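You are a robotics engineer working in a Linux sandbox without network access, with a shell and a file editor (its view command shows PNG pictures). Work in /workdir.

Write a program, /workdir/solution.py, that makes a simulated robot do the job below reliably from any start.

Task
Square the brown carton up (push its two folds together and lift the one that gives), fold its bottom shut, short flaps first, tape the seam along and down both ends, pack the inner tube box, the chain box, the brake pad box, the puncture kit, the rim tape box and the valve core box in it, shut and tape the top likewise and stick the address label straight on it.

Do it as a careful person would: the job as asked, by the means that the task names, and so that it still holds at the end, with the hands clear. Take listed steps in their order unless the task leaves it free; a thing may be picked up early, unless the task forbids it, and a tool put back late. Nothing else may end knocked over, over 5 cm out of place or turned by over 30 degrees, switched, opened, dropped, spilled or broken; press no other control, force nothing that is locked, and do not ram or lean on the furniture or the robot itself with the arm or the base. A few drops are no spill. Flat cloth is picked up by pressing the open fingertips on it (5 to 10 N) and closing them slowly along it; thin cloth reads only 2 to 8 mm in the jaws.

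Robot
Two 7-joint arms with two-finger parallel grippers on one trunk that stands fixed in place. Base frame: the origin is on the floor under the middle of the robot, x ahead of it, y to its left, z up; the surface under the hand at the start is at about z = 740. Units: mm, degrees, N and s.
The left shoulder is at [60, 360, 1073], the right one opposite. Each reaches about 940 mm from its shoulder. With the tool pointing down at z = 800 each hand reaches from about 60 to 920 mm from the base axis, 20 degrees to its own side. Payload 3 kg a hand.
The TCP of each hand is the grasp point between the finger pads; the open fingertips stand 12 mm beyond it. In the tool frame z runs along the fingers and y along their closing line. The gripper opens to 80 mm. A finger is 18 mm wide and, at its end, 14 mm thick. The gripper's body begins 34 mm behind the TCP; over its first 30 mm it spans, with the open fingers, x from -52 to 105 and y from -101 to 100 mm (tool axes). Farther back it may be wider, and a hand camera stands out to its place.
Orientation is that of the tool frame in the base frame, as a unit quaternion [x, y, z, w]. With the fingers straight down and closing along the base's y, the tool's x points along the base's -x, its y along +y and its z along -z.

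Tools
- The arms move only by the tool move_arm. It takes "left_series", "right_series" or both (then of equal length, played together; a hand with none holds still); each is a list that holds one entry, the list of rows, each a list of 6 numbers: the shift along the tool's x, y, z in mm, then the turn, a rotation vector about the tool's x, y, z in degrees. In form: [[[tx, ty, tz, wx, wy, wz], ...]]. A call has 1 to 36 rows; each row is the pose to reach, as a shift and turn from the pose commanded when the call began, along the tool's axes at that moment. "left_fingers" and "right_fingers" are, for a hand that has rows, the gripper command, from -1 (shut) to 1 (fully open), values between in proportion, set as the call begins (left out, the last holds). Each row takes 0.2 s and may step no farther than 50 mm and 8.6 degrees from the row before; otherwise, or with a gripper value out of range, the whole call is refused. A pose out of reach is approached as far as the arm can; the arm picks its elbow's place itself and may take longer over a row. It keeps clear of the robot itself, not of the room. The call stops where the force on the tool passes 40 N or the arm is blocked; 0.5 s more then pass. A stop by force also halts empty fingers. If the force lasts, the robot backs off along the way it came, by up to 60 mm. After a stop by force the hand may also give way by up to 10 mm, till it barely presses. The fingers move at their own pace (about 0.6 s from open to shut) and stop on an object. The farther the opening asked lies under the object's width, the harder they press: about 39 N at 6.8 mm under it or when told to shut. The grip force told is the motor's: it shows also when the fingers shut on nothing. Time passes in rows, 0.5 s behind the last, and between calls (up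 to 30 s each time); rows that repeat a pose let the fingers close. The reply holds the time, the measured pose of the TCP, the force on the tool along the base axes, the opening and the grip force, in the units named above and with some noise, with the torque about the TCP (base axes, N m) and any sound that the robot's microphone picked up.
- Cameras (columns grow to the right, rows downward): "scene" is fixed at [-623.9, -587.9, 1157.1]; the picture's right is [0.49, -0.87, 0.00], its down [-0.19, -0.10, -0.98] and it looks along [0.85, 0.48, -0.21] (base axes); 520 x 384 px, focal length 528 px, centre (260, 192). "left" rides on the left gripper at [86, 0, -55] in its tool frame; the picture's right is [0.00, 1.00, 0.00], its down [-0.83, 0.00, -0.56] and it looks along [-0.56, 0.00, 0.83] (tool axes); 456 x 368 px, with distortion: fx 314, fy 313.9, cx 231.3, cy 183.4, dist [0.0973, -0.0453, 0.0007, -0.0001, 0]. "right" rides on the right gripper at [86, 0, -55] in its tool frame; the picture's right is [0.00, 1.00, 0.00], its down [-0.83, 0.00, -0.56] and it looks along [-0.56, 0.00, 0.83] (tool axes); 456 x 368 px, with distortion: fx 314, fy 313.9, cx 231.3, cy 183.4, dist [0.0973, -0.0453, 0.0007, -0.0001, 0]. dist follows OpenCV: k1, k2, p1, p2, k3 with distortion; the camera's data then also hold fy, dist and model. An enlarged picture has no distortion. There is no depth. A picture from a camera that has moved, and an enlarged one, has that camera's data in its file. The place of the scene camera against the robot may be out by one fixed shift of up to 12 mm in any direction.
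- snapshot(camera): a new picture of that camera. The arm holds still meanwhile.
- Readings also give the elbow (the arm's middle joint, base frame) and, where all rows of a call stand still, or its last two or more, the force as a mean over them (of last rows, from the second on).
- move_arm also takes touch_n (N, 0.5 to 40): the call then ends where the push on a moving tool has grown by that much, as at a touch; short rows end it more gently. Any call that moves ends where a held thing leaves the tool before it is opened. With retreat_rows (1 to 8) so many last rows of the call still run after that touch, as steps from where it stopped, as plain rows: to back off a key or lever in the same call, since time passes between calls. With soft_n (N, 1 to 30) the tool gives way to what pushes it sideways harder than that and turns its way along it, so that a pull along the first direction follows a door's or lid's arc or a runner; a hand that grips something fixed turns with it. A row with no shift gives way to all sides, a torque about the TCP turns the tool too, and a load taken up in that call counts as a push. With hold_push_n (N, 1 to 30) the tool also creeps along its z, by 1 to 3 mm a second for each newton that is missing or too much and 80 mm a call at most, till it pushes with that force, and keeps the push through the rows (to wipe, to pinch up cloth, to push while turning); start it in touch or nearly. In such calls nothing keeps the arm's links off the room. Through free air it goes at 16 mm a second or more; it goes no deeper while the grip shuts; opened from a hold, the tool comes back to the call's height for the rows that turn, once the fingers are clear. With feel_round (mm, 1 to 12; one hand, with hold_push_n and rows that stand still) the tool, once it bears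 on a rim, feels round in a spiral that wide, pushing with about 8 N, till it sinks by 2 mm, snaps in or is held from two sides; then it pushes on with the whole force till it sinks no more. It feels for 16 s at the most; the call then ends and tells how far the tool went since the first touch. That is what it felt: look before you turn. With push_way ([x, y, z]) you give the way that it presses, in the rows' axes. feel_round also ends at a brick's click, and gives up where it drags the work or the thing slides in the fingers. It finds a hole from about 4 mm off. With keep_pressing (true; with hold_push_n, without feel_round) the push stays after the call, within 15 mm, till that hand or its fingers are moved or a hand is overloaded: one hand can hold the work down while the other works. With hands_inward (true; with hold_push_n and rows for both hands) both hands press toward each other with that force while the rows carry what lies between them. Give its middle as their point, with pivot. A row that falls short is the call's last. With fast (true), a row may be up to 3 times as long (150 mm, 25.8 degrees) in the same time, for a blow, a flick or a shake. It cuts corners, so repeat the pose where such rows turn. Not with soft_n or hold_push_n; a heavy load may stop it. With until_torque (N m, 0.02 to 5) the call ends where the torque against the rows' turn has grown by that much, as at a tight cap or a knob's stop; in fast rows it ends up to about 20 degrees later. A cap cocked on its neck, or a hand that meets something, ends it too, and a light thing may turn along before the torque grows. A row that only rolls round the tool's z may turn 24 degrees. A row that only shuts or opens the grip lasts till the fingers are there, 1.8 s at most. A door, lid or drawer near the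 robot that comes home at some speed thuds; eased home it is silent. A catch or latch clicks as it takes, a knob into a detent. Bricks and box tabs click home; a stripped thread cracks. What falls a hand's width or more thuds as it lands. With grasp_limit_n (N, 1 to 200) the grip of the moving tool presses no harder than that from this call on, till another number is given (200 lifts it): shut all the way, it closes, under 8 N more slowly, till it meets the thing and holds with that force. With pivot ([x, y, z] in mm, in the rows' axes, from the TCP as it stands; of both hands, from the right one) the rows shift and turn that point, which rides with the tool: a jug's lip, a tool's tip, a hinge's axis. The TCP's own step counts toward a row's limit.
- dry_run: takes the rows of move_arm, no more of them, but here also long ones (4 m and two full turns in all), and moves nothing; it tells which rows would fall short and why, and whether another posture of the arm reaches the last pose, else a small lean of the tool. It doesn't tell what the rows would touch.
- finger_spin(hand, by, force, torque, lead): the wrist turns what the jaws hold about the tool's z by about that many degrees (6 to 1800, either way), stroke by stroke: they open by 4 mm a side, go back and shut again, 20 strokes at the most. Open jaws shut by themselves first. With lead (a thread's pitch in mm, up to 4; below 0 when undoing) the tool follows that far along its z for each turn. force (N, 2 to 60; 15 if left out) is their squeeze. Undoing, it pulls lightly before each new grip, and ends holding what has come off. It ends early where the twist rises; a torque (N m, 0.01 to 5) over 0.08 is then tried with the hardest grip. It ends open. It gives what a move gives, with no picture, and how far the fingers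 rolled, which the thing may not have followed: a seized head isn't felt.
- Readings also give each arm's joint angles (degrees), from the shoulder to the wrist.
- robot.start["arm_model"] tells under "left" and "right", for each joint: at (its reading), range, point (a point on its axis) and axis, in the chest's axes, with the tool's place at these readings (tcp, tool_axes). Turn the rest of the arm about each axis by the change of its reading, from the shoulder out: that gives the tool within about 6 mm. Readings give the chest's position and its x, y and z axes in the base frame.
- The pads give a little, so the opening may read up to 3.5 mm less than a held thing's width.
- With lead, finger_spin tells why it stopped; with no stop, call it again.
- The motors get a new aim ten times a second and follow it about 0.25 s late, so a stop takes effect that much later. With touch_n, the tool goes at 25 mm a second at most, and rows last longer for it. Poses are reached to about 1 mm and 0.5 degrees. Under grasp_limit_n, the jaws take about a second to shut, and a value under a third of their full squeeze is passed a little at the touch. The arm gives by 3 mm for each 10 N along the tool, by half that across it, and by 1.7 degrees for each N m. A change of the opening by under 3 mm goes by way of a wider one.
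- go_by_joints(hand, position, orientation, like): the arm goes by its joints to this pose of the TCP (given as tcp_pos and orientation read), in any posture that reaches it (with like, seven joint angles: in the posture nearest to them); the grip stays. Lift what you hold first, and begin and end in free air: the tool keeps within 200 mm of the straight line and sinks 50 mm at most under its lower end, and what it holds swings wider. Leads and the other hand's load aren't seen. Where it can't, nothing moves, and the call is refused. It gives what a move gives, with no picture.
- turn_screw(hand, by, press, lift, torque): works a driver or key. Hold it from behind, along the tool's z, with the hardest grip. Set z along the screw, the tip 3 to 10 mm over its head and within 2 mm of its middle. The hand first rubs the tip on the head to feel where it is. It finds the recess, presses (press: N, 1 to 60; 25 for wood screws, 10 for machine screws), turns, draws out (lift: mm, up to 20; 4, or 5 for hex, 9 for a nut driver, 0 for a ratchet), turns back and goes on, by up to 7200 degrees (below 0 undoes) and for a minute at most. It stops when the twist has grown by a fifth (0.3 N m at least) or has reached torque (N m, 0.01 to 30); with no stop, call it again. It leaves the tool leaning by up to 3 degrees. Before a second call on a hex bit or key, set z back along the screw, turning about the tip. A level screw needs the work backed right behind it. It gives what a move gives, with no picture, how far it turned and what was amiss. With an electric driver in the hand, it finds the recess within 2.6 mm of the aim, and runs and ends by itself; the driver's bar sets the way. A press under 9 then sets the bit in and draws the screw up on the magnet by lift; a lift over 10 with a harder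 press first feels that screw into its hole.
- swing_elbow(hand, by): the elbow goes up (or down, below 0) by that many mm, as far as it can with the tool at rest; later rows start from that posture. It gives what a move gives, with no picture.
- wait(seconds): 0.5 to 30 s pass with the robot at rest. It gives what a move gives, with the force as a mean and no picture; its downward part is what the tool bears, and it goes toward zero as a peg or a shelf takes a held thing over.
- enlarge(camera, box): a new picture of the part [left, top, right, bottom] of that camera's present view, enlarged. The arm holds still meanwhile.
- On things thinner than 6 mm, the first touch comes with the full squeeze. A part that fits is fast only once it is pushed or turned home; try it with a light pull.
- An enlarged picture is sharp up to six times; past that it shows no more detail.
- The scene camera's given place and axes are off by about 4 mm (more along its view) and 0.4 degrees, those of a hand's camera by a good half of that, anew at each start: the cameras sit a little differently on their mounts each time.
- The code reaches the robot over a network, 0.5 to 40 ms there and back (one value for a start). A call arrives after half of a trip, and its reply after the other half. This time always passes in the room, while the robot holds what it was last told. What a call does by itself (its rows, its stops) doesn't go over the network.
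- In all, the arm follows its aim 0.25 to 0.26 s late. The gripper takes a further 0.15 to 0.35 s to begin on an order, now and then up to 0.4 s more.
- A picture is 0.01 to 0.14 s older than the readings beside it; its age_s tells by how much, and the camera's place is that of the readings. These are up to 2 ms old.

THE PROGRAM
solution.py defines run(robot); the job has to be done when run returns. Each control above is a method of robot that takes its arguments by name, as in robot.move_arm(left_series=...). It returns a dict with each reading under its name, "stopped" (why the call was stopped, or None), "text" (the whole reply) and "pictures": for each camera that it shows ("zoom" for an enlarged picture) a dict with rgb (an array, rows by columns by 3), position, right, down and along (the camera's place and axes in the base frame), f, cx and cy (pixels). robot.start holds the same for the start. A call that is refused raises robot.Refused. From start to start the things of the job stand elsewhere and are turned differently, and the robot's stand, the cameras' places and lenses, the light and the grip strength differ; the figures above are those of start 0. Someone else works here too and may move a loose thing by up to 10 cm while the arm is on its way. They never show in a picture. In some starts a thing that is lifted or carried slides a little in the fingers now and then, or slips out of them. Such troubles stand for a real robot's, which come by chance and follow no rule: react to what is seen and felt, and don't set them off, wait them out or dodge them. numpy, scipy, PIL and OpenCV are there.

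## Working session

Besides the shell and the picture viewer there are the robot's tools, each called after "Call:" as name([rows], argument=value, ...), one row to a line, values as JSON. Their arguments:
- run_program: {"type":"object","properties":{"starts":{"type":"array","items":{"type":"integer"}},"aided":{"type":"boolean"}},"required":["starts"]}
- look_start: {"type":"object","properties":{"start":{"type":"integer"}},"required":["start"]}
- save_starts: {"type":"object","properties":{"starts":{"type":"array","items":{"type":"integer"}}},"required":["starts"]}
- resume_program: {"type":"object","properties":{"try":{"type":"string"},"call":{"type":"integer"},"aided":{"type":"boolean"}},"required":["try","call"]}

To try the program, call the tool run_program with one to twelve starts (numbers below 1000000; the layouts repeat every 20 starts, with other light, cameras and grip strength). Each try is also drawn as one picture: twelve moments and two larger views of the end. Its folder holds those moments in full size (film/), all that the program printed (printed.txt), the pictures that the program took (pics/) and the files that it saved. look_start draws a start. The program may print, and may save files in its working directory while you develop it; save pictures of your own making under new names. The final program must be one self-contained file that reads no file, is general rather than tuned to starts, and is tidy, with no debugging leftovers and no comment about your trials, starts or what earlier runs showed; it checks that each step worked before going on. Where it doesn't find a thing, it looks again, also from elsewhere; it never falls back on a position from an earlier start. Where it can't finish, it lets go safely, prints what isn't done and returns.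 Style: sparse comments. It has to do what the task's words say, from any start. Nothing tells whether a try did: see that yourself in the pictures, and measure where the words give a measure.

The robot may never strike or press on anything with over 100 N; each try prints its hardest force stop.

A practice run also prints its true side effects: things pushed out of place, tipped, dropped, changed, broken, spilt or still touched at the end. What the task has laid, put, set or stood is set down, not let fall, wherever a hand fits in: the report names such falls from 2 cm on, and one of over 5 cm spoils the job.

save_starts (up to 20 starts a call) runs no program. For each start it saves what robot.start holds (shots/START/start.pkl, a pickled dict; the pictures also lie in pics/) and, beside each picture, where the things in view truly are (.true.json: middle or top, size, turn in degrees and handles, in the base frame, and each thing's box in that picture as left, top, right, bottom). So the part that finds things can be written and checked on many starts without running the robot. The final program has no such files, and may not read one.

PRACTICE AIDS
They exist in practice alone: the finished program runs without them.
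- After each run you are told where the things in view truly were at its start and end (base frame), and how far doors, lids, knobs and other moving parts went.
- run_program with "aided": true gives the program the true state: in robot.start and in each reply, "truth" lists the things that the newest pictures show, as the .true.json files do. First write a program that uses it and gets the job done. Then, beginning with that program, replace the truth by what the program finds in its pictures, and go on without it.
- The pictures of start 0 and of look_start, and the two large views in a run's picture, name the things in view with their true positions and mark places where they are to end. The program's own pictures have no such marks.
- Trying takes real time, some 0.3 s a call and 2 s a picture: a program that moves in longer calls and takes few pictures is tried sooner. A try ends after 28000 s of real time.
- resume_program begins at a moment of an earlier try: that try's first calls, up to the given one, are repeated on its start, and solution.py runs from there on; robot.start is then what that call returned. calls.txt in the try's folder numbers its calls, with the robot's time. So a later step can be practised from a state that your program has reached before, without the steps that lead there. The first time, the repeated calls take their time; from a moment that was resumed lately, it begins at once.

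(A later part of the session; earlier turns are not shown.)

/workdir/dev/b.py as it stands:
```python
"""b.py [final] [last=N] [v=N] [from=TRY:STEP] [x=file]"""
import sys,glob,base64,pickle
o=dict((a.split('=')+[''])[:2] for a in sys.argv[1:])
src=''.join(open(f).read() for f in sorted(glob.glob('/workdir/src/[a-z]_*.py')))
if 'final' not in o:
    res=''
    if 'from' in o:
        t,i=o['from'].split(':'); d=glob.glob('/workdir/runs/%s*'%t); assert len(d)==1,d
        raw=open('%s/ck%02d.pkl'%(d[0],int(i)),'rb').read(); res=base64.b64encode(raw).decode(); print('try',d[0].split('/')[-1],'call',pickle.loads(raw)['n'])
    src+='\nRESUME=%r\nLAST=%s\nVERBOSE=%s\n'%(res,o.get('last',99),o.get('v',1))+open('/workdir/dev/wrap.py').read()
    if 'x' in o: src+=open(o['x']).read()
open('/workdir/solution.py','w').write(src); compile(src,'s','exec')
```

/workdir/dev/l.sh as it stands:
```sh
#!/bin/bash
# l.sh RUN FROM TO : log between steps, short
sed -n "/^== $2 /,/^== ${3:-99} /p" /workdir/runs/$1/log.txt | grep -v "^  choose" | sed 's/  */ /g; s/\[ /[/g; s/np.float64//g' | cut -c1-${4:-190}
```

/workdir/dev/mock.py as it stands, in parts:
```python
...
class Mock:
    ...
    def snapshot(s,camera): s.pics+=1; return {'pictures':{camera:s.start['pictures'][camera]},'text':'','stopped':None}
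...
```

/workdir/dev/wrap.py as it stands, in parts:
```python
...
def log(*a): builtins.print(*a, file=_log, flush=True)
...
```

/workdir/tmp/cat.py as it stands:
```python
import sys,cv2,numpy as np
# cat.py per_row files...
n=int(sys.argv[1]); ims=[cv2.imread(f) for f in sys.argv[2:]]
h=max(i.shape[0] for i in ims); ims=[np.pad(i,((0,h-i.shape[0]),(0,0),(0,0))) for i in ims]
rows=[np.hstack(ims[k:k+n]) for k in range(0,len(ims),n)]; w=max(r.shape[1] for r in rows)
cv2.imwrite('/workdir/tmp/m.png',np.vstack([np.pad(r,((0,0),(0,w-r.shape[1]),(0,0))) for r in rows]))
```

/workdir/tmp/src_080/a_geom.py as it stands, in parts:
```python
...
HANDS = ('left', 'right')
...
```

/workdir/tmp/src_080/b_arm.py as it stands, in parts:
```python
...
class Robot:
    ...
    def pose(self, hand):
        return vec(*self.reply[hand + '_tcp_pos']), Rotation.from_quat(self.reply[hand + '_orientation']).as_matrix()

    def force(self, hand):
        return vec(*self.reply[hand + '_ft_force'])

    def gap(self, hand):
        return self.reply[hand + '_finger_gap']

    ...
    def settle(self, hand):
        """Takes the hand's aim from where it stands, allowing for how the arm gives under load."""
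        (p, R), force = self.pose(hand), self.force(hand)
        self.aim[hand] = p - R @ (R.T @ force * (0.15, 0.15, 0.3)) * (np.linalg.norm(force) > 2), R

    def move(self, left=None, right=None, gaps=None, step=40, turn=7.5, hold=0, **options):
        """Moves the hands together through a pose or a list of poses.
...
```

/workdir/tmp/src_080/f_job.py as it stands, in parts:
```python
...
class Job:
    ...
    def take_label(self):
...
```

```bash
cd /workdir; dev/l.sh 080_start77 20 99 230 | head -40; echo; dev/l.sh 080_start75 20 99 230 | head -30; echo;  dev/l.sh 080_start74 20 21 230 | head -30; ls runs/080_start77/film runs/080_start77/*label*; cat dev/wrap.py
```

```text
== 20 stick the label on (call 429, 747s)
 430 move 752s r [479 -414 982] F[0.1 -0.7 -1. ] g80 [19, -11, -26, 142, -6, 57, -2] 
 431 find_label [509.1 -414.5 14.7] err [0.1 -0.5] -0.3 0.1s
 432 go_b 754s r [495 -426 912] F[-0.3 0.1 -0.3] g80 [-31, 8, 4, 141, 63, 66, -14] 
 433 move 757s r [464 -435 824] F[-0.8 0. -0.3] g44 [-32, 19, 3, 142, 66, 61, -26] 
 434 move 759s r [464 -435 824] F[-0.2 0.5 -0.1] g24 T[-1 -6 1] 
 435 move 760s r [465 -435 831] F[-2.4 -0.5 0.7] g14 
 436 move 761s r [469 -434 838] F[0.5 -0.1 0.7] g8 
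 437 move 762s r [477 -432 850] F[0.8 0. -0.2] g8 
 438 move 763s r [479 -428 858] F[-1.4 8.5 13.8] g4 
 439 move 768s r [508 -424 1042] F[0.2 0. 0.4] g4 [-30, -7, 2, 138, 58, 75, 2] 
 440 move 771s l [509 266 984] F[-0.1 -0.3 0. ] g9 [20, -8, -20, 148, 68, 50, -126] 
 441 move 773s l [509 267 950] F[0.8 0.5 0.1] g9 
 442 move 778s r [531 74 952] F[-0.1 -0.1 0.5] g5 [6, 22, 38, 120, 107, 18, -5] 
 443 move 783s r [496 62 885] F[1.5 -0.3 4.3] g5 [7, 26, 36, 123, 113, 19, -11] 
 444 move 784s l [552 110 874] F[-0.3 1.9 0.8] g9 
 445 move 786s l [553 111 860] F[1.1 1.8 4.1] g9 
 446 move 788s r [493 62 884] F[-2.7 -1.1 1.9] g26 
 447 move 792s r [492 -1 886] F[-0.7 0.6 0.5] g26 [1, 20, 35, 132, 108, 26, -9] 
 448 move 793s l [551 110 918] F[0.6 0.6 0.1] g10 r [492 1 1040] F[0.8 0.7 0.1] g26 
== 21 press the label down (call 448, 793s)
 449 move 800s l [516 276 1086] F[-1. 0.5 0. ] g80 [20, -16, -10, 133, -1, 62, -79] r [515 -58 1082] F[0. 0.4 0.5] g80 [-2, -2, 35, 119, 3, 61, -59] 
 450 go_b 801s r [515 -54 1086] F[0.2 -0.1 0.4] g80 [25, -1, 8, 118, 2, 62, -58] 
 452 find_label None 0.1s
PRINT press the label down: the label is not to be seen on the carton
 453 move 802s r [514 -57 1107] F[-0.1 0.7 -0.4] g80 
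 454 move 803s l [515 277 1106] F[-0.2 1.1 0.6] g80 
 455 move 804s l [514 277 1106] F[-0.6 -0.7 0.3] g80 r [515 -54 1107] F[0. -0.1 0. ] g80 
 457 find_carton [499.3 105.9 17.5 -2.5 90.2 89.9 81.8 83.1] err [1.3 -5.1] -0.5 | C[522.0, 38.0, 792.0] y-162.0 t90 btf=90.1 bw=92.5 ftf=90.3 ltf=90 lw=87.5 rtf=90 rw=87.5 1.1s
 458 move 806s l [498 272 1085] F[-0.2 0.2 0. ] g80 r [497 -57 1086] F[0. 0.5 0.3] g80 
 460 find_label None 0.1s
PRINT press the label down: the label is not to be seen on the carton
 461 move 807s r [497 -58 1106] F[-0.1 -0.1 -0.7] g80 
 462 move 808s l [498 271 1106] F[-0.7 0.2 1. ] g80 
 463 move 808s l [500 270 1107] F[-0.4 0. -0.5] g80 r [500 -59 1107] F[-0.2 -0.9 0.3] g80 
 465 find_carton [498.9 105.8 17.6 -2.2 90.2 89.8 83.1 83.5] err [1.5 -5.1] -0.4 | C[522.0, 38.0, 792.0] y-162.0 t90 btf=90.1 bw=92.5 ftf=90.3 ltf=90 lw=87.5 rtf=90 rw=87.5 0.9s
 466 move 810s l [499 270 1085] F[0.2 0. 0.1] g80 r [499 -58 1087] F[-0.7 0.6 0.3] g80 
 468 find_label None 0.1s
PRINT press the label down: the label is not to be seen on the carton
 469 move 811s r [498 -60 1106] F[-0.4 0.1 -0.5] g80 

== 20 stick the label on (call 407, 719s)
 408 move 723s r [369 -470 982] F[-0.3 0.3 0.8] g80 [10, -30, -29, 158, -19, 60, -4] 
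 409 find_label [400.4 -469.4 10.5] err [-1.6 0.6] -0.5 0.1s
 410 go_b 726s r [386 -481 912] F[0.5 -0.9 -0.1] g80 [-33, -1, -10, 153, 55, 70, -20] 
 411 move 729s r [355 -487 824] F[-0.9 -1.2 0. ] g44 [-39, 14, -6, 152, 59, 64, -34] 
 412 move 731s r [355 -487 824] F[-0.8 -0.6 -0.2] g24 T[1 2 1] 
 413 move 732s r [356 -487 829] F[0. 0.5 -0.3] g14 
 414 move 733s r [359 -487 838] F[-0.1 0.2 -0.4] g8 
 415 move 734s r [366 -485 849] F[-0.4 0.4 -0.2] g8 
 416 move 736s r [368 -484 851] F[-0.9 0.7 0.1] g0 
 417 move 740s r [399 -479 1042] F[0. -0.4 0.7] g0 [-37, -18, -6, 149, 49, 82, -2] 
 418 move 744s l [454 263 984] F[0. -0.2 -0.1] g11 [29, -21, -28, 159, 66, 42, -124] 
 419 move 744s l [455 264 950] F[-0.4 0.3 -0.7] g11 
 420 move 750s r [485 72 952] F[-0.4 1.2 -0.9] g0 [0, 18, 46, 126, 110, 19, -9] 
 421 move 755s r [445 60 883] F[0.9 0. 0. ] g0 [2, 24, 43, 130, 118, 20, -17] 
 422 move 756s l [504 107 874] F[0.9 -0.4 0.2] g11 
 423 move 759s l [505 108 860] F[0.7 0.7 9.7] g10 
 424 move 760s l [505 108 860] F[0.4 0.2 1.3] g10 [42, 15, -19, 140, 109, 42, -146] r [446 60 882] F[0.1 -1.3 -0.4] g26 [3, 24, 43, 129, 117, 19, -17] stopped in row 1 (left hand): the force on the tool passed its limit at 40 N (t
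PRINT stick the label on: stopped in row 1 (left hand): the force on the tool passed its limit at 40 N (the readings are from after the stop); the commanded pose is now the measured one
 425 move 762s r [443 44 985] F[0. 0.3 0.4] g26 
 426 move 764s l [501 123 983] F[-0.2 -0.3 -0.2] g10 
 427 move 769s l [466 275 1107] F[0.8 -0.3 -0.2] g80 [16, -25, -4, 139, 0, 66, -78] r [467 -54 1106] F[-0.6 -0.8 -0.6] g80 [-9, -12, 43, 123, 11, 65, -61] 
 428 go_b 771s r [467 -55 1106] F[0.2 -0.4 -0.3] g80 [36, -9, 0, 124, 1, 64, -54] 
 430 find_carton [466.4 109.5 17.5 -0.8 90. 90. 78.5 78.7] err [1.9 -1.2] -0.5 | C[491.0, 38.0, 792.0] y-162.0 t90 btf=90.2 bw=90.3 ftf=90.2 ltf=89.9 lw=89.7 rtf=89.9 rw=89.7 0.3s
 431 move 775s r [368 -470 982] F[0.5 0.4 0.7] g80 [-3, -28, -16, 158, -11, 59, -10] 
 432 find_label None 0.1s
 433 move 777s r [308 -468 1111] F[-0.7 0.1 -0.4] g80 
 434 find_label None 0.1s
PRINT stick the label on: the address label is not to be seen
 435 move 778s r [310 -468 1131] F[-0.2 -0.3 -1.3] g80 

== 20 stick the label on (call 429, 756s)
 430 move 760s r [436 -505 983] F[1.2 0.4 1. ] g80 [10, -15, -30, 146, -12, 57, -10] 
 431 find_label [471. -502.1 -12.4] err [-2. -1.1] 0.6 0.1s
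 432 go_b 762s r [452 -507 911] F[-0.3 0.8 0. ] g80 [-26, 0, -12, 152, 78, 58, -14] 
 433 move 765s r [423 -499 824] F[0.4 0.6 0.4] g44 [-27, 14, -12, 151, 86, 59, -30] 
 434 move 766s r [423 -499 824] F[-0.3 0.2 1.3] g24 T[-2 0 -1] 
 435 move 768s r [425 -500 831] F[0. 0.1 0.4] g14 
 436 move 769s r [429 -502 840] F[3.1 -0.3 1.8] g4 
 437 move 771s r [435 -503 850] F[-0.3 0. -0.1] g6 
 438 move 772s r [436 -502 853] F[-0.2 0.4 0.1] g0 
 439 move 777s r [468 -510 1043] F[0.4 0.1 0. ] g0 [-26, -17, -12, 150, 64, 61, 8] 
 440 move 780s l [463 200 985] F[0.6 0. -0.4] g10 [47, -20, -34, 157, 72, 33, -122] 
 441 move 781s l [462 201 951] F[-0.1 -0.2 -0.1] g10 
 442 move 786s r [490 8 952] F[-0.3 0.8 1.1] g0 [10, 8, 26, 135, 108, 31, -6] 
 443 move 791s r [451 -4 883] F[0.2 0. 0.8] g0 [8, 14, 30, 138, 113, 30, -11] 
 444 move 793s l [511 46 873] F[-0.1 0.1 -0.6] g10 
 445 move 795s l [511 45 860] F[-1.2 0.4 9.6] g10 
 446 move 796s r [450 -4 884] F[1.1 -1.1 -0.1] g26 
 447 move 800s r [448 -68 886] F[0. -0.2 -1.1] g26 [3, 8, 26, 146, 107, 37, -10] 
 448 move 801s l [511 44 919] F[0.3 -0.7 0. ] g10 r [447 -67 1036] F[0.6 0.5 -0.3] g26 
== 21 press the label down (call 448, 801s)
runs/080_start77/v431_label.pkl
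runs/080_start77/v431_label.png
runs/080_start77/v452_label.pkl
runs/080_start77/v452_label.png
runs/080_start77/v460_label.pkl
runs/080_start77/v460_label.png
runs/080_start77/v468_label.pkl
runs/080_start77/v468_label.png
runs/080_start77/v476_label.pkl
runs/080_start77/v476_label.png
runs/080_start77/v484_label.pkl
runs/080_start77/v484_label.png

runs/080_start77/film:
00_0s.png
01_40s.png
02_65s.png
03_109s.png
04_161s.png
05_200s.png
06_278s.png
07_352s.png
08_492s.png
09_680s.png
10_754s.png
11_822s.png

# ================= dev wrapper
import sys, pickle, base64, time, builtins, traceback
np.set_printoptions(precision=1, suppress=True, linewidth=200)
_log = open('log.txt', 'w')
def print(*a): builtins.print(*a); log('PRINT', *a)
def log(*a): builtins.print(*a, file=_log, flush=True)
class Proxy:
    def __init__(s, r, n=0, start=None):
        s.r, s.n, s.Refused, s.truth, s.t = r, n, r.Refused, {}, 0
        s.start = {**(start or {}), **r.start}
    def __getattr__(s, name):
        def call(**k):
            rep = getattr(s.r, name)(**k); s.n += 1; s.t = rep.get('time_s', s.t)
            if name in ('snapshot', 'enlarge'):
                for t in rep.get('truth') or []: s.truth[t['name']] = t; t['n'] = s.n
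            elif name != 'dry_run' and (VERBOSE or rep.get('stopped')):
                log('    %d %s %.0fs' % (s.n, name[:4], s.t), *['%s %s F%s g%.0f%s %s' % (h[0], np.round(rep[h + '_tcp_pos']).astype(int), vec(*rep[h + '_ft_force']), rep[h + '_finger_gap'], ' T%s' % np.round(100 * vec(*rep[h + '_torque']) @ Rotation.from_quat(rep[h + '_orientation']).as_matrix()).astype(int) if h == 'right' and 18 < rep[h + '_finger_gap'] < 25 else '', np.round(rep[h + '_joint angles']).astype(int).tolist() if VERBOSE > 1 or rep.get('stopped') or name != 'move_arm' or len(k.get(h + '_series', [[]])[0]) > 9 else '') for h in HANDS if VERBOSE > 1 or rep.get('stopped') or h + '_series' in k or k.get('hand') == h], str(rep.get('stopped') or '')[:150])
            if name == 'dry_run' and 'every row' not in rep['text']: log('    %d DRY' % s.n, rep['text'][:260])
            if name == 'move_arm' and not rep.get('stopped'):
                t = [l for l in rep['text'].split('\n') if 'short' in l or 'reach' in l]
                if t: log('    %d TEXT' % s.n, ' '.join(t)[:300])
            snd = [l for l in rep.get('text', '').split('\n') if 'sound' in l.lower() or 'heard' in l.lower()]
            if snd and set(snd[0][7:].split(', ')) != {'rip'}: log('    %d SOUND' % s.n, snd)
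            return rep
        return call
def true_carton(px):
    T = px.truth; o = []
    if 'brown carton' in T:
        t = T['brown carton']; o.append('C%s y%s t%s' % (t['centre'], t['yaw'], t['tilt']))
    for n, t in sorted(T.items()):
        if 'now' in t and t['n'] >= px.n - 1: o.append('%s=%g' % (''.join(w[0] for w in n.split()[2:]), t['now']))
    return ' '.join(o)
def shot(px, tag, views, parts):
    ims = []
    for v in views:
        im = v.rgb.copy()
        if parts is not None:
            for p in outline_points(v, parts)[3]: cv2.circle(im, (int(round(p[0])), int(round(p[1]))), 1, (255, 0, 255), -1)
        ims.append(im)
    cv2.imwrite('v%03d_%s.png' % (px.n, tag), np.hstack(ims)[:, :, ::-1])
    pickle.dump([(v.picture, v.tool, v.gap_, v.hidden) for v in views], open('v%03d_%s.pkl' % (px.n, tag), 'wb'))
_vi = View.__init__
def _vi2(s, picture, tool, gap, hidden=()):
    _vi(s, picture, tool, gap, hidden); s.picture, s.tool, s.gap_, s.hidden = picture, tool, gap, hidden
View.__init__ = _vi2
def terr(px, name, xy, yaw, per=180):
    t = px.truth.get(name)
    return '' if not t else 'err %s %.1f' % (np.array(xy) - t['centre'][:2], wrap(yaw - t['yaw'], per))
def hook(px):
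    g = globals()
    def wrapf(name, model, extra):
        f = g[name]
        def w(views, *a, **k):
            t0 = time.process_time(); p = f(views, *a, **k)
            log('  %d %s' % (px.n, name), a[0] if a and isinstance(a[0], str) else '', None if p is None else vec(*p), '' if p is None and name != 'find_carton' else extra(p, *a), '%.1fs' % (time.process_time() - t0))
            if len(views) < 4 or p is None or name == 'find_flat': shot(px, name[5:], views, None if p is None else model(p, *a))
            return p
        g[name] = w
    def flat_err(p, *a):
        t = px.truth.get('brown carton'); return terr(px, 'brown carton', p[:2], p[2] - 90, 360)
    def carton_err(p, *a):
        t = px.truth.get('brown carton')
        if not t or p is None: return true_carton(px)
        d = (vec(*t['centre'][:2], 0) - vec(*p[:2], 0)) @ rot(Z, p[2])
        return 'err [%.1f %.1f] %.1f | ' % (d[0] - 0 * sin(p[3]), abs(d[1]) - 76.75, wrap(p[2] - t['yaw'], 180)) + true_carton(px)
    wrapf('find_flat', lambda p, *a: flat_model(p), flat_err)
    wrapf('find_tube', lambda p, *a: tube_model(p), lambda p, *a: flat_err(p) + ' ' + true_carton(px))
    wrapf('find_carton', lambda p, rim, *a: carton_model(rim)(p), carton_err)
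    wrapf('find_gun', lambda p, *a: gun_model(p), lambda p, *a: terr(px, 'red tape gun', apply(gun_pose(p), (-140, 48, 0))[:2], p[2]))
    wrapf('find_label', lambda p, near=None, z=LABEL_Z: rigid(LABEL, z=z)(p), lambda p, *a: terr(px, 'address label', p[:2], p[2] - 90))
    wrapf('find_box', lambda p, n, *a: box_model(p[3:])(p), lambda p, n, *a: terr(px, n, p[:2], p[2], 90 if 'rim' in n else 180))
    plan = Job.best_place
    def plan2(s, *a, **k):
        t0 = time.process_time(); r = plan(s, *a, **k); log('  plan', place_of(r), 'cost %.1f' % LASTC[0], '%.1fs' % (time.process_time() - t0)); return r
    Job.best_place = plan2
    ft = g['fit']
    def fit2(sights, guess, spread, *a):
        r = ft(sights, guess, spread, *a)
        if sys._getframe(1).f_code.co_name == 'square': log('  hover', r[0] - guess, 'share %.2f' % r[1]); shot(px, 'hover', [s[0] for s in sights], flat_model(r[0]))
        return r
    g['fit'] = fit2
    tc = g['tape_contrast']
    def tc2(vs, c, rim):
        r = tc(vs, c, rim); log('  %d tape_contrast %.2f' % (px.n, r)); shot(px, 'ends', vs, None); pickle.dump((c, rim), open('v%03d_endspose.pkl' % px.n, 'wb')); return r
    g['tape_contrast'] = tc2
    rg = Roller.go
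    def rg2(s, *a, **k):
        rg(s, *a, **k); log('  R %d' % px.n, '%.0f,%.0f t%d n%.0f F%.1f,%.1f g%.1f' % (*s.at, s.tilt, s.normal, *s.push, s.pried), 'SNAP' * s.bot.heard('snap') + '~' * s.bot.heard('rip'))
    Roller.go = rg2
    dr = Job.droop
    def dr2(s):
        r = dr(s); t = px.truth.get('red tape gun'); log('  G droop %.1f' % r, t and t['tilt'], 'grip', s.bot.reply['right_grasp_force'], s.handle); return r
    Job.droop = dr2
    ch = g['choose']
    def ch2(*a):
        r = ch(*a); LASTC[0] = r[0]
        if not isinstance(r[1], tuple) or isinstance(r[1][0], (int, float)): log('  choose', r)
        return r
    g['choose'] = ch2
LASTC = [0]
def run(robot):
    ck = pickle.loads(base64.b64decode(RESUME)) if RESUME else None
    px = Proxy(robot, ck['n'] if ck else 0, ck and ck['start']); hook(px)
    job = Job(px); first = 0
    if ck:
        job.__dict__.update(ck['job']); job.bot.__dict__.update(ck['bot']); first = ck['i']
        if job.gun is not None and len(job.gun) == 3: job.gun = vec(*job.gun, 0, 0)
    try:
        if 'experiment' in globals(): return experiment(job, px)
        for i, (name, step) in enumerate(job.steps()):
            if i < first: continue
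            if i > LAST: break
            pickle.dump({'n': px.n, 'i': i, 'start': {k: px.start[k] for k in ('arm_model', 'chest position')},
                         'job': {k: v for k, v in job.__dict__.items() if k != 'bot'},
                         'bot': {k: getattr(job.bot, k) for k in ('aim', 'above')}}, open('ck%02d.pkl' % i, 'wb'))
            log('== %d %s (call %d, %.0fs)' % (i, name, px.n, px.t))
            if hasattr(job, 'attempt'): job.attempt(name, step)
            else: step()
        log('DONE', px.n, px.t)
    except Exception as e:
        log('FAILED', repr(e), [(f.name, f.lineno) for f in traceback.extract_tb(e.__traceback__)][1:])
        for h in HANDS: log('   ', h, job.bot.pose(h)[0], 'aim', job.bot.aim[h][0], np.round(job.bot.reply[h + '_joint angles']))
    for cam in ('scene', 'left', 'right'):
        cv2.imwrite('end_%s.png' % cam, px.snapshot(camera=cam)['pictures'][cam]['rgb'][:, :, ::-1])
    log('end', true_carton(px))
```

```bash
cd /workdir; python3 tmp/cat.py 2 runs/080_start77/v431_label.png runs/080_start77/v452_label.png runs/080_start77/film/11_822s.png runs/080_start77/end_scene.png; grep -h -A9 "== 20" runs/0[7-8]*/log.txt | grep -A8 "go_b" | grep -v "^--" | awk '{printf "%s %s %s %s|", $8,$9,$10,$11} /go_b/{print ""}' | head -0; for f in runs/0[6-8]*/log.txt; do sed -n '/^== 20 /,/^== 21/p' $f | grep -A7 "go_b" | head -8 | tail -6 | sed 's/.*F\[/[/; s/  */ /g; s/ T\[.*//; s/\] \(g[-0-9]*\).*/] \1/' | tr '\n' ' '; sed -n '/^== 20 /,/^== 21/p' $f | grep -q go_b && echo $f; done
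```

```text
[ 0.1 -0.1 -0.3] g24 [ 0. 0.4 -0.2] g14 [ 0.4 0.1 -0.2] g8 [0. 0.5 0. ] g6 [ 0.2 -0.1 0.1] g0 [-0.5 -0.4 -0.3] g0 runs/061_start0/log.txt
[-1.9 -0.2 -0.1] g24 [ 0.1 0.3 -0.5] g14 [-0.6 0. -0.4] g8 [0.1 0.6 0.1] g8 [0.5 0.1 0.9] g0 [ 0.4 -0.1 0.2] g0 runs/061_start9/log.txt
[ 0.9 0.4 -0.2] g24 [-0.3 0.2 -0.5] g14 [-0.3 -0.4 -0.9] g8 [-0.1 0.5 0.5] g8 [-1.1 1.3 -0.6] g0 [ 0.2 0.4 -0.2] g0 runs/064_start11/log.txt
[-0.1 -0.2 -0.3] g24 [ 0.5 -0.1 -0.3] g14 [-0.2 -0.4 0. ] g8 [-0.1 0.4 0.1] g7 [0.3 0.3 0.1] g0 [ 0.8 0.6 -0.3] g0 runs/064_start7/log.txt
[-0.8 -0.2 0.1] g24 [-0.2 0.5 -0.4] g14 [-0.1 -1.4 0.9] g8 [-0.4 0.8 1. ] g7 [ 0.5 -0.6 0. ] g0 [ 0. -0.9 -0.3] g0 runs/067_start21/log.txt
[0.6 0.2 0.4] g24 [-0.6 0.2 0.2] g14 [ 0.5 -0.5 -0.1] g8 [-0.4 0.5 0.5] g8 [ 0.4 0.4 -0.4] g0 [ 0.2 0.1 -0.1] g0 runs/067_start26/log.txt
[-1.8 1.1 0.4] g24 [-0.1 -0.3 0.3] g14 [ 0.6 -0.1 0.4] g8 [-0.5 -0.3 0.3] g8 [-0.1 -0.2 -0.5] g0 [ 0.4 -0.4 -0.5] g0 runs/067_start33/log.txt
[ 0.2 -0.8 -0.3] g24 [-0.4 0.5 0. ] g14 [-0.2 -0.7 -0.2] g8 [0.1 0. 1.3] g7 [ 1.3 -0.6 -0.3] g0 [-0.2 0.6 -0.1] g0 runs/073_start41/log.txt
[ 0.5 -0.2 -0.9] g24 [-1.5 0.8 -0.1] g14 [ 0.6 0.3 -0.7] g8 [-1. 0. 0.7] g8 [ 0.8 0.3 -0.6] g0 [-0.1 -1.2 0.2] g0 runs/073_start43/log.txt
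[ 0.2 -1.6 -0.5] g24 [0.4 0.2 0.2] g14 [-0.4 -0.2 0.1] g8 [0.6 1.4 0.5] g7 [ 0.2 -0.4 0.4] g0 [ 0.9 0.4 -0.1] g0 runs/073_start46/log.txt
[-0.8 -0.5 -0.3] g24 [-0.9 0.1 -0.2] g14 [1.1 0.2 0.6] g8 [-0.7 0.3 0.6] g8 [ 0.3 -0.4 0.5] g0 [-0.5 0.1 -0.4] g0 runs/073_start50/log.txt
[-0.1 1.4 0.3] g24 [-3.2 -1.5 -0.1] g14 [ 0.3 0.9 -0.4] g9 [-0.4 -0.7 0.7] g9 [ 0.3 -1.2 0.8] g0 [-0.3 -0.6 0. ] g0 runs/073_start52/log.txt
[ 0.3 0.8 -0.4] g24 [-4.3 0.6 0.6] g15 [ 0.3 0.6 -0.1] g9 [ 0.2 -0.2 0.6] g8 [ 0.3 -0.2 0.2] g1 [-0.4 0.5 0.4] g1 runs/073_start53/log.txt
[ 0.4 -0.6 0.1] g24 [0.6 0.3 0.2] g14 [ 0.1 -0.1 0.3] g8 [-0.1 0.4 0.5] g7 [-0.2 -0.1 0.1] g0 [ 0.4 -0.2 0. ] g0 runs/073_start54/log.txt
[-0.6 0.7 0. ] g24 [0.5 0.9 0. ] g14 [-1.1 -0.9 0.8] g8 [0. 0.2 0.3] g8 [-1.1 -0.1 0.2] g0 [ 0.6 -0.2 0.1] g0 runs/073_start55/log.txt
[ 0.2 -0.7 -0.4] g24 [-0.6 -0.2 -0.1] g14 [ 0.5 -0.3 -0.1] g8 [-0.3 -0.7 0. ] g8 [-0.5 0.2 -0.3] g0 [-0.5 0.4 0.3] g0 runs/074_start56/log.txt
[-0.2 0.1 0.6] g24 [ 0.1 -0.6 0. ] g14 [ 0.1 -0.4 -0.2] g8 [0.3 0.5 0.8] g0 [-0.1 0.2 0.2] g0 [-0.5 0.7 1.7] g0 runs/074_start57/log.txt
[ 1. -0.3 1.2] g24 [ 0.3 0.3 -0.5] g14 [-0.7 -0.1 -0.6] g8 [ 1.2 0.1 -0.1] g7 [-0.6 0.6 -0.3] g0 [ 0.3 -0.7 0.2] g0 runs/074_start58/log.txt
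[-0.5 0.6 0.4] g24 [ 1. -0.2 -0.1] g14 [ 0.2 0.3 -0.3] g8 [-0.5 -0.3 -0.5] g8 [-0.2 -0.2 -0.3] g0 [ 0.1 -0.9 -0.6] g0 runs/074_start59/log.txt
[0.2 0. 0.5] g24 [-1.6 0.7 1.3] g14 [-0.8 0. 0.5] g8 [-1. 0.3 -0.1] g8 [-0.6 0. 0.6] g0 [-0.4 -0.3 0.1] g0 runs/074_start60/log.txt
[ 0.1 -0.3 -0.3] g24 [-0.2 0.1 -0.2] g14 [ 0.1 -0.7 0.2] g8 [ 0.2 -0.5 -0.3] g8 [1. 0.8 0.3] g0 [ 0.7 -0.1 -0.6] g0 runs/076_start61/log.txt
[-0.5 -1. -0.6] g24 [ 0. 0.3 -0.2] g14 [-0.2 0.1 0.2] g8 [-0.5 0.5 -0.3] g7 [ 0.5 -0.1 0.4] g1 [ 0.3 0.5 -0.1] g1 runs/076_start63/log.txt
[ 0. -0.7 -0.2] g24 [0.2 0.6 0.5] g14 [-0.2 -0.3 0.9] g8 [ 0. -0.2 0. ] g7 [ 0.2 -0.4 -0.6] g1 [-0.3 0.2 -0.5] g1 runs/076_start66/log.txt
[ 0.1 0. -0.2] g24 [ 0.3 0.3 -0.4] g14 [ 1.1 -0.7 0.3] g9 [-0.5 0.8 -0.2] g6 [0.9 1.2 0.2] g0 [-0.6 0.4 -0.6] g0 runs/076_start69/log.txt
[ 0.4 1. -0.4] g24 [-0.3 0.3 0.1] g14 [ 0.3 -0.8 0.6] g8 [-0.9 0.4 0.1] g7 [ 0.1 -0.1 0.1] g0 [-0.8 0.1 0.1] g0 runs/076_start71/log.txt
[-0.4 -0.1 0.8] g24 [-0.5 0.8 -0.4] g14 [0.1 0.4 0.5] g8 [ 0.1 0.1 -1. ] g7 [-0.1 -0.3 0.4] g1 [0.7 0.4 0. ] g1 runs/076_start84/log.txt
[-0.2 -0.3 0.5] g24 [-0.4 0.5 0.3] g14 [-0.2 0.1 0.7] g8 [0.2 0.5 0.2] g7 [ 0.5 0.7 -0.1] g0 [-0.6 -0.4 -0.8] g0 runs/076_start85/log.txt
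[-0.9 0.5 -0.5] g24 [-0.1 0.1 0.1] g14 [ 0. -0.4 -0.1] g8 [0.1 0.9 0.1] g8 [-0.3 0.8 -0.4] g0 [ 1.1 0.4 -0.3] g0 runs/080_start67/log.txt
[ 0.7 0. -0.5] g24 [-0.8 0.2 0.1] g14 [-0.4 -0.1 -0.4] g8 [-0.3 0. 0.2] g8 [-0.3 -0.5 -0.5] g0 [0.5 0.3 0. ] g0 runs/080_start68/log.txt
[-0.7 -0.6 0. ] g24 [0.3 0.6 0.5] g14 [-0.3 -0.8 0. ] g8 [-0.2 0.1 0.7] g8 [-0.3 -0.2 -0.1] g0 [ 0.7 -0.4 -0.6] g0 runs/080_start73/log.txt
[-0.3 0.2 1.3] g24 [0. 0.1 0.4] g14 [ 3.1 -0.3 1.8] g4 [-0.3 0. -0.1] g6 [-0.2 0.4 0.1] g0 [0.4 0.1 0. ] g0 runs/080_start74/log.txt
[-0.8 -0.6 -0.2] g24 [ 0. 0.5 -0.3] g14 [-0.1 0.2 -0.4] g8 [-0.4 0.4 -0.2] g8 [-0.9 0.7 0.1] g0 [ 0. -0.4 0.7] g0 runs/080_start75/log.txt
[-0.2 0.5 -0.1] g24 [-2.4 -0.5 0.7] g14 [ 0.5 -0.1 0.7] g8 [ 0.8 0. -0.2] g8 [-1.4 8.5 13.8] g4 [0.2 0. 0.4] g4 runs/080_start77/log.txt
[-0.2 -0.2 -0.2] g24 [-3.3 -0.3 1.3] g14 [-0.7 -0.5 -0.2] g8 [ 0.7 -0.1 -0.1] g8 [-0.2 0.5 -0.5] g0 [-0.1 -0.6 -0.9] g0 runs/080_start78/log.txt
[0. 0.3 0.3] g24 [ 0.7 0.6 -0.3] g14 [ 0.5 1. -0.2] g8 [-0.4 0.1 0.5] g8 [ 0.6 -0.1 -0.2] g1 [-0.5 -0.4 -0.4] g1 runs/080_start79/log.txt
[0.4 0.3 0.1] g24 [-0.6 0.2 0.8] g14 [-0.2 -0.4 0.6] g8 [0.2 1. 0.5] g8 [0.4 0.7 0.2] g0 [-0.3 0.1 0.5] g0 runs/080_start80/log.txt
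```

View /workdir/tmp/m.png

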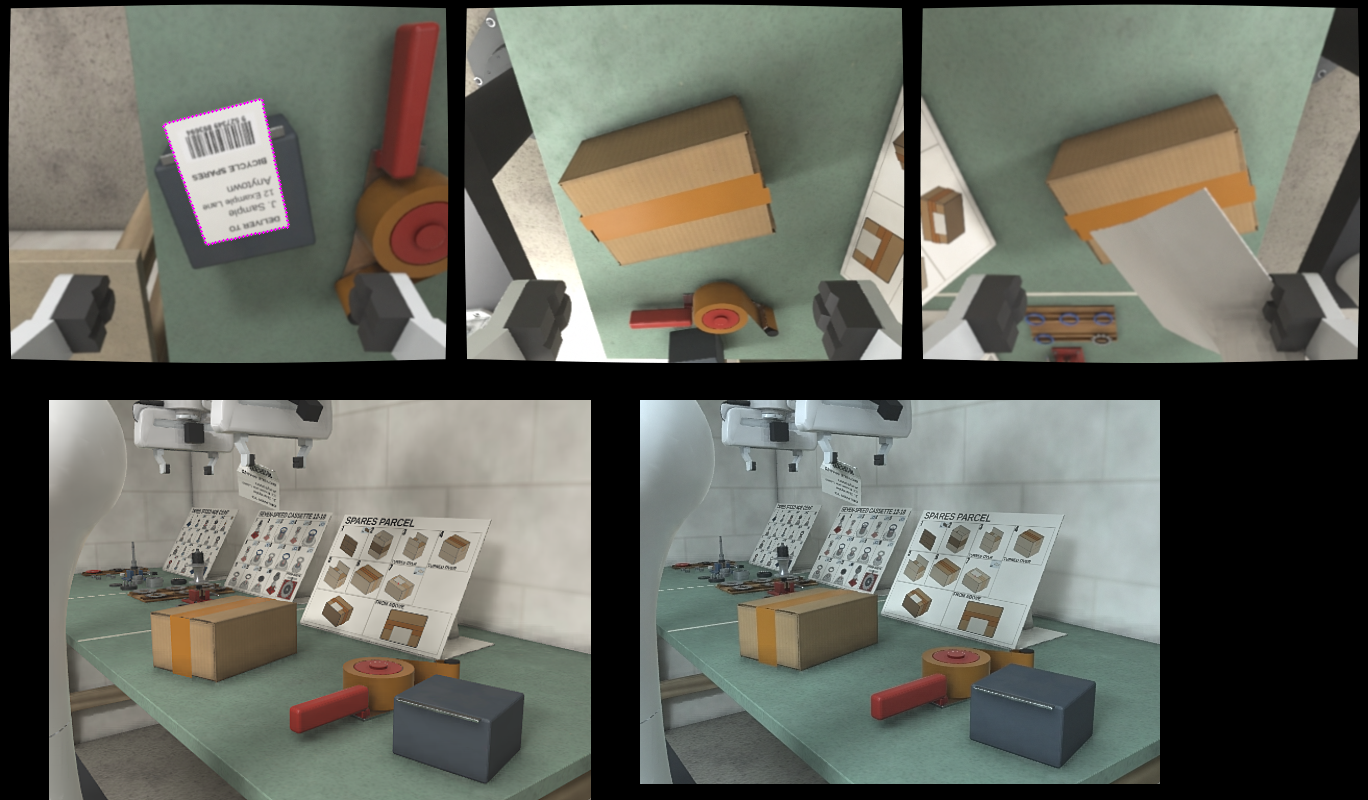

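```bash
cd /workdir; cat tmp/ed.py; sed -n 430,450p runs/080_start77/calls.txt | cut -c1-150; cat > tmp/xl.py <<'EOF'

def experiment(job, px):
    bot = job.bot
    for h in HANDS: bot.settle(h)
    log('gap', bot.gap('right'), bot.force('right'))
    for k in range(2):
        cv2.imwrite('e%d.png' % k, px.snapshot(camera='right')['pictures']['right']['rgb'][:, :, ::-1])
        cv2.imwrite('z%d.png' % k, px.enlarge(camera='right', box=[130, 200, 330, 368])['pictures']['zoom']['rgb'][:, :, ::-1])
        cv2.imwrite('s%d.png' % k, px.enlarge(camera='scene', box=[300, 200, 460, 330])['pictures']['zoom']['rgb'][:, :, ::-1])
        bot.move(gaps={'right': 14}, hold=2)
        bot.move(gaps={'right': 7}, hold=2)
        bot.move(gaps={'right': 0}, hold=2)
EOF
python3 dev/b.py from=080_start77:20 x=tmp/xl.py
```

```text
def _p(f): return f if f.startswith('/') else '/workdir/src/'+f
def sub(f,a,b):
    f=_p(f); s=open(f).read(); assert s.count(a)==1,(f,a,s.count(a)); open(f,'w').write(s.replace(a,b))
def cut(f,a,b,new):
    f=_p(f); s=open(f).read(); assert s.count(a)==1,(f,a,s.count(a)); i=s.index(a); j=s.index(b,i+1) if b else len(s); open(f,'w').write(s[:i]+new+s[j:])
F,E,D,C,B,A=['/workdir/src/'+n for n in ('f_job.py','e_poses.py','d_things.py','c_vision.py','b_arm.py','a_geom.py')]
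430 751.6 s move_arm
431 751.6 s snapshot
432 754.1 s go_by_joints
433 757.3 s move_arm
434 758.9 s move_arm
435 760.0 s move_arm
436 761.1 s move_arm
437 762.2 s move_arm
438 763.3 s move_arm
439 768.2 s move_arm
440 771.4 s move_arm
441 772.8 s move_arm
442 778.1 s move_arm
443 782.6 s move_arm
444 784.3 s move_arm
445 786.4 s move_arm
446 788.1 s move_arm
447 791.9 s move_arm
448 793.2 s move_arm
449 799.5 s move_arm
450 801.4 s go_by_joints
try 080_start77 call 429
```

Call:
resume_program(try="080_start77", call=438, aided=true)

```text
start 77: the program ran to its end; ended at 787 s after 12 calls; force stops 0; side effects: address label is still touched; picture: runs/081_start77/film.png
truly, at the start (base frame, mm): brown carton middle [494.0, 114.0, 742.0], turned -94.0 degrees; inner tube box middle [506.0, 411.0, 761.0], turned 74.0 degrees; brown carton inside top [449.0, 117.0, 818.0], turned -94.0 degrees; chain box middle [378.0, 412.0, 754.0], turned -131.0 degrees; brake pad box middle [405.0, 294.0, 755.0], turned -66.0 degrees; puncture kit middle [636.0, 324.0, 751.0], turned 147.0 degrees; rim tape box middle [701.0, 116.0, 752.0], turned -53.0 degrees; valve core box middle [729.0, 320.0, 752.0], turned -17.0 degrees; address label middle [509.0, -414.0, 815.0], turned -75.0 degrees; brown carton back top flap middle [573.0, -41.0, 751.0], turned to 0.0 degrees (shut 90.0, open 0.0); sprocket spacer middle [603.0, 505.0, 755.0], turned -90.0 degrees; brown carton right top flap middle [567.0, -76.0, 744.0], turned to -0.0 degrees (shut 90.0, open 0.0); brown carton back wall middle [484.0, -36.0, 751.0], turned to 178.0 degrees (shut 90.0, open 0.0); brown carton right wall middle [482.0, -71.0, 744.0], turned to 2.0 degrees (shut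 90.0, open 0.0); red tape gun middle [539.0, -227.0, 769.0], turned 7.0 degrees; sprocket spacer middle [678.0, 505.0, 755.0], turned -90.0 degrees
truly, at the end (base frame, mm): brown carton middle [536.0, 41.0, 792.0], turned -164.0 degrees; inner tube box middle [509.0, 115.0, 764.0], turned -75.0 degrees; puncture kit middle [464.0, 72.0, 758.0], turned 103.0 degrees; rim tape box middle [442.0, 131.0, 759.0], turned -165.0 degrees; valve core box middle [551.0, 169.0, 759.0], turned -70.0 degrees; address label middle [501.0, -402.0, 842.0], turned -28.0 degrees; label feeder middle [534.0, -407.0, 777.0], turned -75.0 degrees; red tape gun middle [544.0, -232.0, 769.0], turned 5.0 degrees; brown carton back top flap middle [499.0, 150.0, 843.0], turned to 90.3 degrees (shut 90.0, open 0.0); brown carton left top flap middle [583.0, 133.0, 839.0], turned to 90.0 degrees (shut 90.0, open 0.0); brown carton front top flap middle [526.0, 78.0, 843.0], turned to 90.2 degrees (shut 90.0, open 0.0); brown carton right top flap middle [441.0, 95.0, 839.0], turned to 90.0 degrees (shut 90.0, open 0.0); brown carton left wall middle [620.0, 145.0, 792.0], turned to 87.5 degrees (shut 90.0, open 0.0); brown carton right wall middle [404.0, 83.0, 792.0], turned to 87.5 degrees (shut 90.0, open 0.0); brown carton front bottom flap middle [526.0, 78.0, 742.0], turned to 90.0 degrees (shut 90.0, open 0.0); sprocket spacer middle [603.0, 505.0, 755.0], turned -90.0 degrees
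truly, parts that move: brown carton back top flap turns from 90 (shut) to 0 (open) degrees: 0 at the start, -118.3 to 90.3 on the way, 90.3 at the end; brown carton right top flap turns from 90 (shut) to 0 (open) degrees: -0 at the start, -124.3 to 129.7 on the way, 90 at the end; brown carton back wall turns from 90 (shut) to 0 (open) degrees: 178 at the start, 46 to 178 on the way, 92.5 at the end; brown carton right wall turns from 90 (shut) to 0 (open) degrees: 2 at the start, 2 to 134 on the way, 87.5 at the end; brown carton left bottom flap turns from 90 (shut) to 0 (open) degrees: 0 at the start, 0 to 164 on the way, 89.7 at the end; brown carton left wall turns from 90 (shut) to 0 (open) degrees: 2 at the start, 2 to 134 on the way, 87.5 at the end; brown carton front bottom flap turns from 90 (shut) to 0 (open) degrees: 0 at the start, 0 to 90.3 on the way, 90 at the end; brown carton left top flap turns from 90 (shut) to 0 (open) degrees: 0 at the start, -126.7 to 136 on the way, 90 at the end
```

```bash
cd /workdir; cat runs/081_start77/log.txt | cut -c1-200; cd runs/081_start77; python3 ../../tmp/cat.py 3 e0.png z0.png s0.png e1.png z1.png s1.png; ls ../../tmp/m.png
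```

```text
gap 4.3 [-2.1  8.1 13.7]
    433 move 766s r [ 479 -427  859] F[ 0.9  0.4 -0.3] g14  
    434 move 768s r [ 479 -427  859] F[ 0.5 -0.1  0.3] g11  
    435 move 774s r [ 479 -427  859] F[-0.5 -0.1 -1.4] g10  
    439 move 775s r [ 479 -427  859] F[0.6 0.2 0.6] g14  
    440 move 781s r [ 479 -427  859] F[0.1 0.5 0.3] g13  
    441 move 787s r [ 479 -427  859] F[ 1.6 -0.8  0. ] g13  
../../tmp/m.png
```

View /workdir/tmp/m.png

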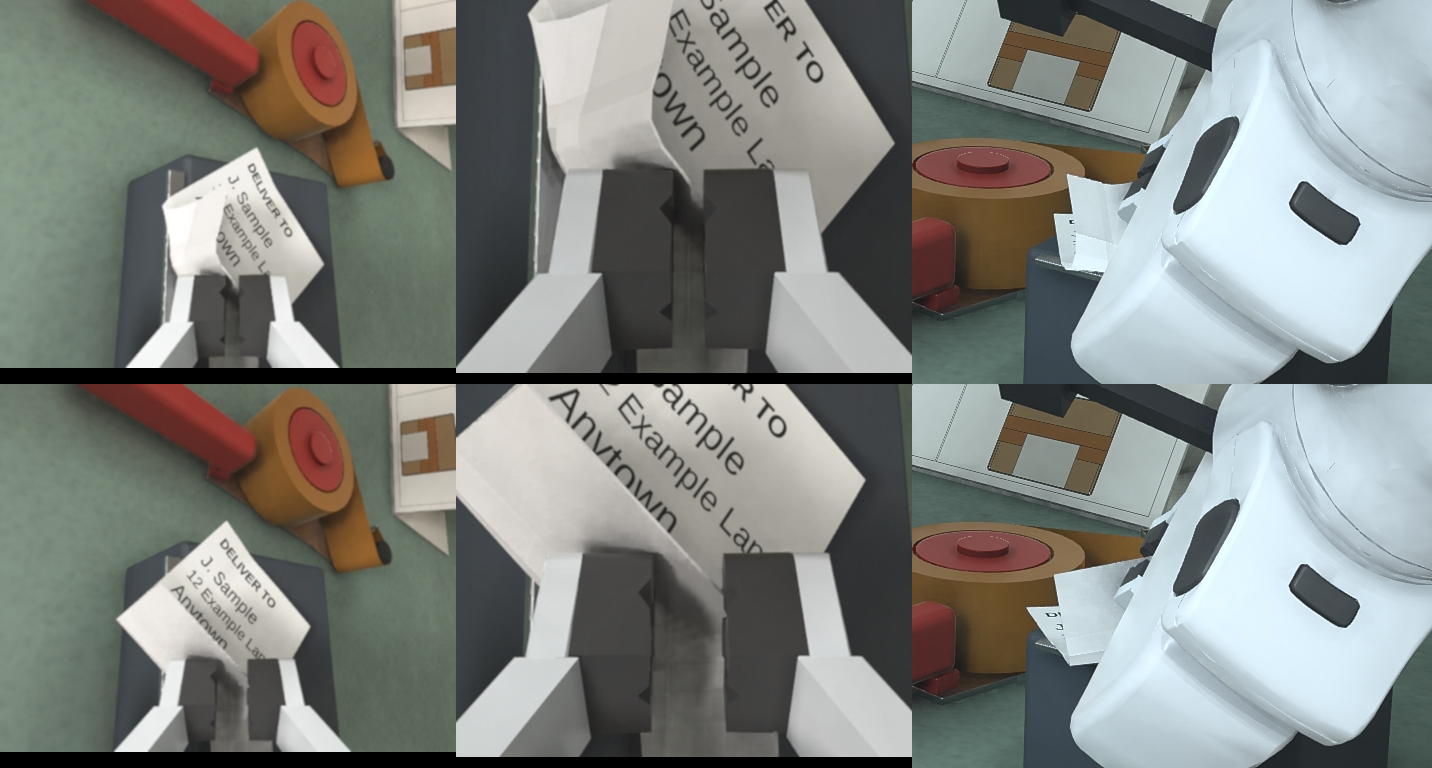

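```bash
cd /workdir; cat > tmp/xl.py <<'EOF'

def experiment(job, px):
    bot = job.bot
    mv = bot.move; k = [0]
    def mv2(*a, **kw):
        mv(*a, **kw)
        if 'right' in kw and bot.pose('right')[0][2] < 880 and bot.pose('right')[0][1] < -250:
            cv2.imwrite('z%d.png' % k[0], px.enlarge(camera='right', box=[110, 150, 350, 368])['pictures']['zoom']['rgb'][:, :, ::-1]); k[0] += 1
    bot.move = mv2
    job.take_label()
EOF
python3 dev/b.py from=080_start77:20 x=tmp/xl.py
```

```text
try 080_start77 call 429
```

Call:
resume_program(try="080_start77", call=429, aided=true)

```text
start 77: the program ran to its end; ended at 769 s after 16 calls; force stops 0; side effects: address label is still touched; picture: runs/082_start77/film.png
truly, at the start (base frame, mm): brown carton middle [494.0, 114.0, 742.0], turned -94.0 degrees; inner tube box middle [506.0, 411.0, 761.0], turned 74.0 degrees; brown carton inside top [449.0, 117.0, 818.0], turned -94.0 degrees; chain box middle [378.0, 412.0, 754.0], turned -131.0 degrees; brake pad box middle [405.0, 294.0, 755.0], turned -66.0 degrees; puncture kit middle [636.0, 324.0, 751.0], turned 147.0 degrees; rim tape box middle [701.0, 116.0, 752.0], turned -53.0 degrees; valve core box middle [729.0, 320.0, 752.0], turned -17.0 degrees; address label middle [509.0, -414.0, 815.0], turned -75.0 degrees; brown carton back top flap middle [573.0, -41.0, 751.0], turned to 0.0 degrees (shut 90.0, open 0.0); sprocket spacer middle [603.0, 505.0, 755.0], turned -90.0 degrees; brown carton right top flap middle [567.0, -76.0, 744.0], turned to -0.0 degrees (shut 90.0, open 0.0); brown carton back wall middle [484.0, -36.0, 751.0], turned to 178.0 degrees (shut 90.0, open 0.0); brown carton right wall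 middle [482.0, -71.0, 744.0], turned to 2.0 degrees (shut 90.0, open 0.0); red tape gun middle [539.0, -227.0, 769.0], turned 7.0 degrees; sprocket spacer middle [678.0, 505.0, 755.0], turned -90.0 degrees
truly, at the end (base frame, mm): brown carton middle [536.0, 41.0, 792.0], turned -164.0 degrees; inner tube box middle [509.0, 115.0, 764.0], turned -75.0 degrees; puncture kit middle [464.0, 72.0, 758.0], turned 103.0 degrees; rim tape box middle [442.0, 131.0, 759.0], turned -165.0 degrees; valve core box middle [551.0, 169.0, 759.0], turned -70.0 degrees; address label middle [533.0, -407.0, 995.0], turned -75.0 degrees; label feeder middle [534.0, -407.0, 777.0], turned -75.0 degrees; brown carton back top flap middle [499.0, 150.0, 843.0], turned to 90.3 degrees (shut 90.0, open 0.0); brown carton left top flap middle [583.0, 133.0, 839.0], turned to 90.0 degrees (shut 90.0, open 0.0); brown carton front top flap middle [526.0, 78.0, 843.0], turned to 90.2 degrees (shut 90.0, open 0.0); brown carton right top flap middle [441.0, 95.0, 839.0], turned to 90.0 degrees (shut 90.0, open 0.0); red tape gun middle [544.0, -232.0, 769.0], turned 5.0 degrees; brown carton left wall middle [620.0, 145.0, 792.0], turned to 87.5 degrees (shut 90.0, open 0.0); brown carton right wall middle [404.0, 83.0, 792.0], turned to 87.5 degrees (shut 90.0, open 0.0); brown carton front bottom flap middle [526.0, 78.0, 742.0], turned to 90.0 degrees (shut 90.0, open 0.0); sprocket spacer middle [603.0, 505.0, 755.0], turned -90.0 degrees
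truly, parts that move: brown carton back top flap turns from 90 (shut) to 0 (open) degrees: 0 at the start, -118.3 to 90.3 on the way, 90.3 at the end; brown carton right top flap turns from 90 (shut) to 0 (open) degrees: -0 at the start, -124.3 to 129.7 on the way, 90 at the end; brown carton back wall turns from 90 (shut) to 0 (open) degrees: 178 at the start, 46 to 178 on the way, 92.5 at the end; brown carton right wall turns from 90 (shut) to 0 (open) degrees: 2 at the start, 2 to 134 on the way, 87.5 at the end; brown carton left bottom flap turns from 90 (shut) to 0 (open) degrees: 0 at the start, 0 to 164 on the way, 89.7 at the end; brown carton left wall turns from 90 (shut) to 0 (open) degrees: 2 at the start, 2 to 134 on the way, 87.5 at the end; brown carton front bottom flap turns from 90 (shut) to 0 (open) degrees: 0 at the start, 0 to 90.3 on the way, 90 at the end; brown carton left top flap turns from 90 (shut) to 0 (open) degrees: 0 at the start, -126.7 to 136 on the way, 90 at the end
```

```bash
cd /workdir; cat runs/082_start77/log.txt | cut -c1-200; cd runs/082_start77; python3 ../../tmp/cat.py 3 z?.png
```

```text
    430 move 751s r [ 479 -414  984] F[0.1 0.9 0.8] g80 [19, -11, -26, 142, -7, 57, -2] 
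  431 find_label  [ 509.  -414.2   14.7] err [ 0.  -0.2] -0.3 0.1s
  choose (np.float64(0.0), 45)
    432 go_b 754s r [ 495 -426  912] F[0.4 0.2 0.5] g80 [-26, 8, -1, 141, 64, 66, -14] 
    433 move 756s r [ 464 -435  824] F[ 0.  -0.4  0. ] g44 [-31, 19, 2, 142, 66, 62, -27] 
    435 move 758s r [ 464 -434  824] F[-0.1  0.4  0.3] g24 T[1 4 0]  
    437 move 760s r [ 466 -434  830] F[1.1 0.  0.5] g14  
    439 move 761s r [ 469 -435  837] F[-0.2  0.3 -0.2] g8  
    441 move 763s r [ 478 -432  850] F[-0.4 -0.7 -0.4] g7  
    443 move 764s r [ 479 -432  853] F[-0.4 -0.3  0.9] g1  
    445 move 769s r [ 508 -424 1042] F[ 0.3 -0.1 -0.4] g1 [-29, -7, 1, 138, 58, 75, 2] 
```

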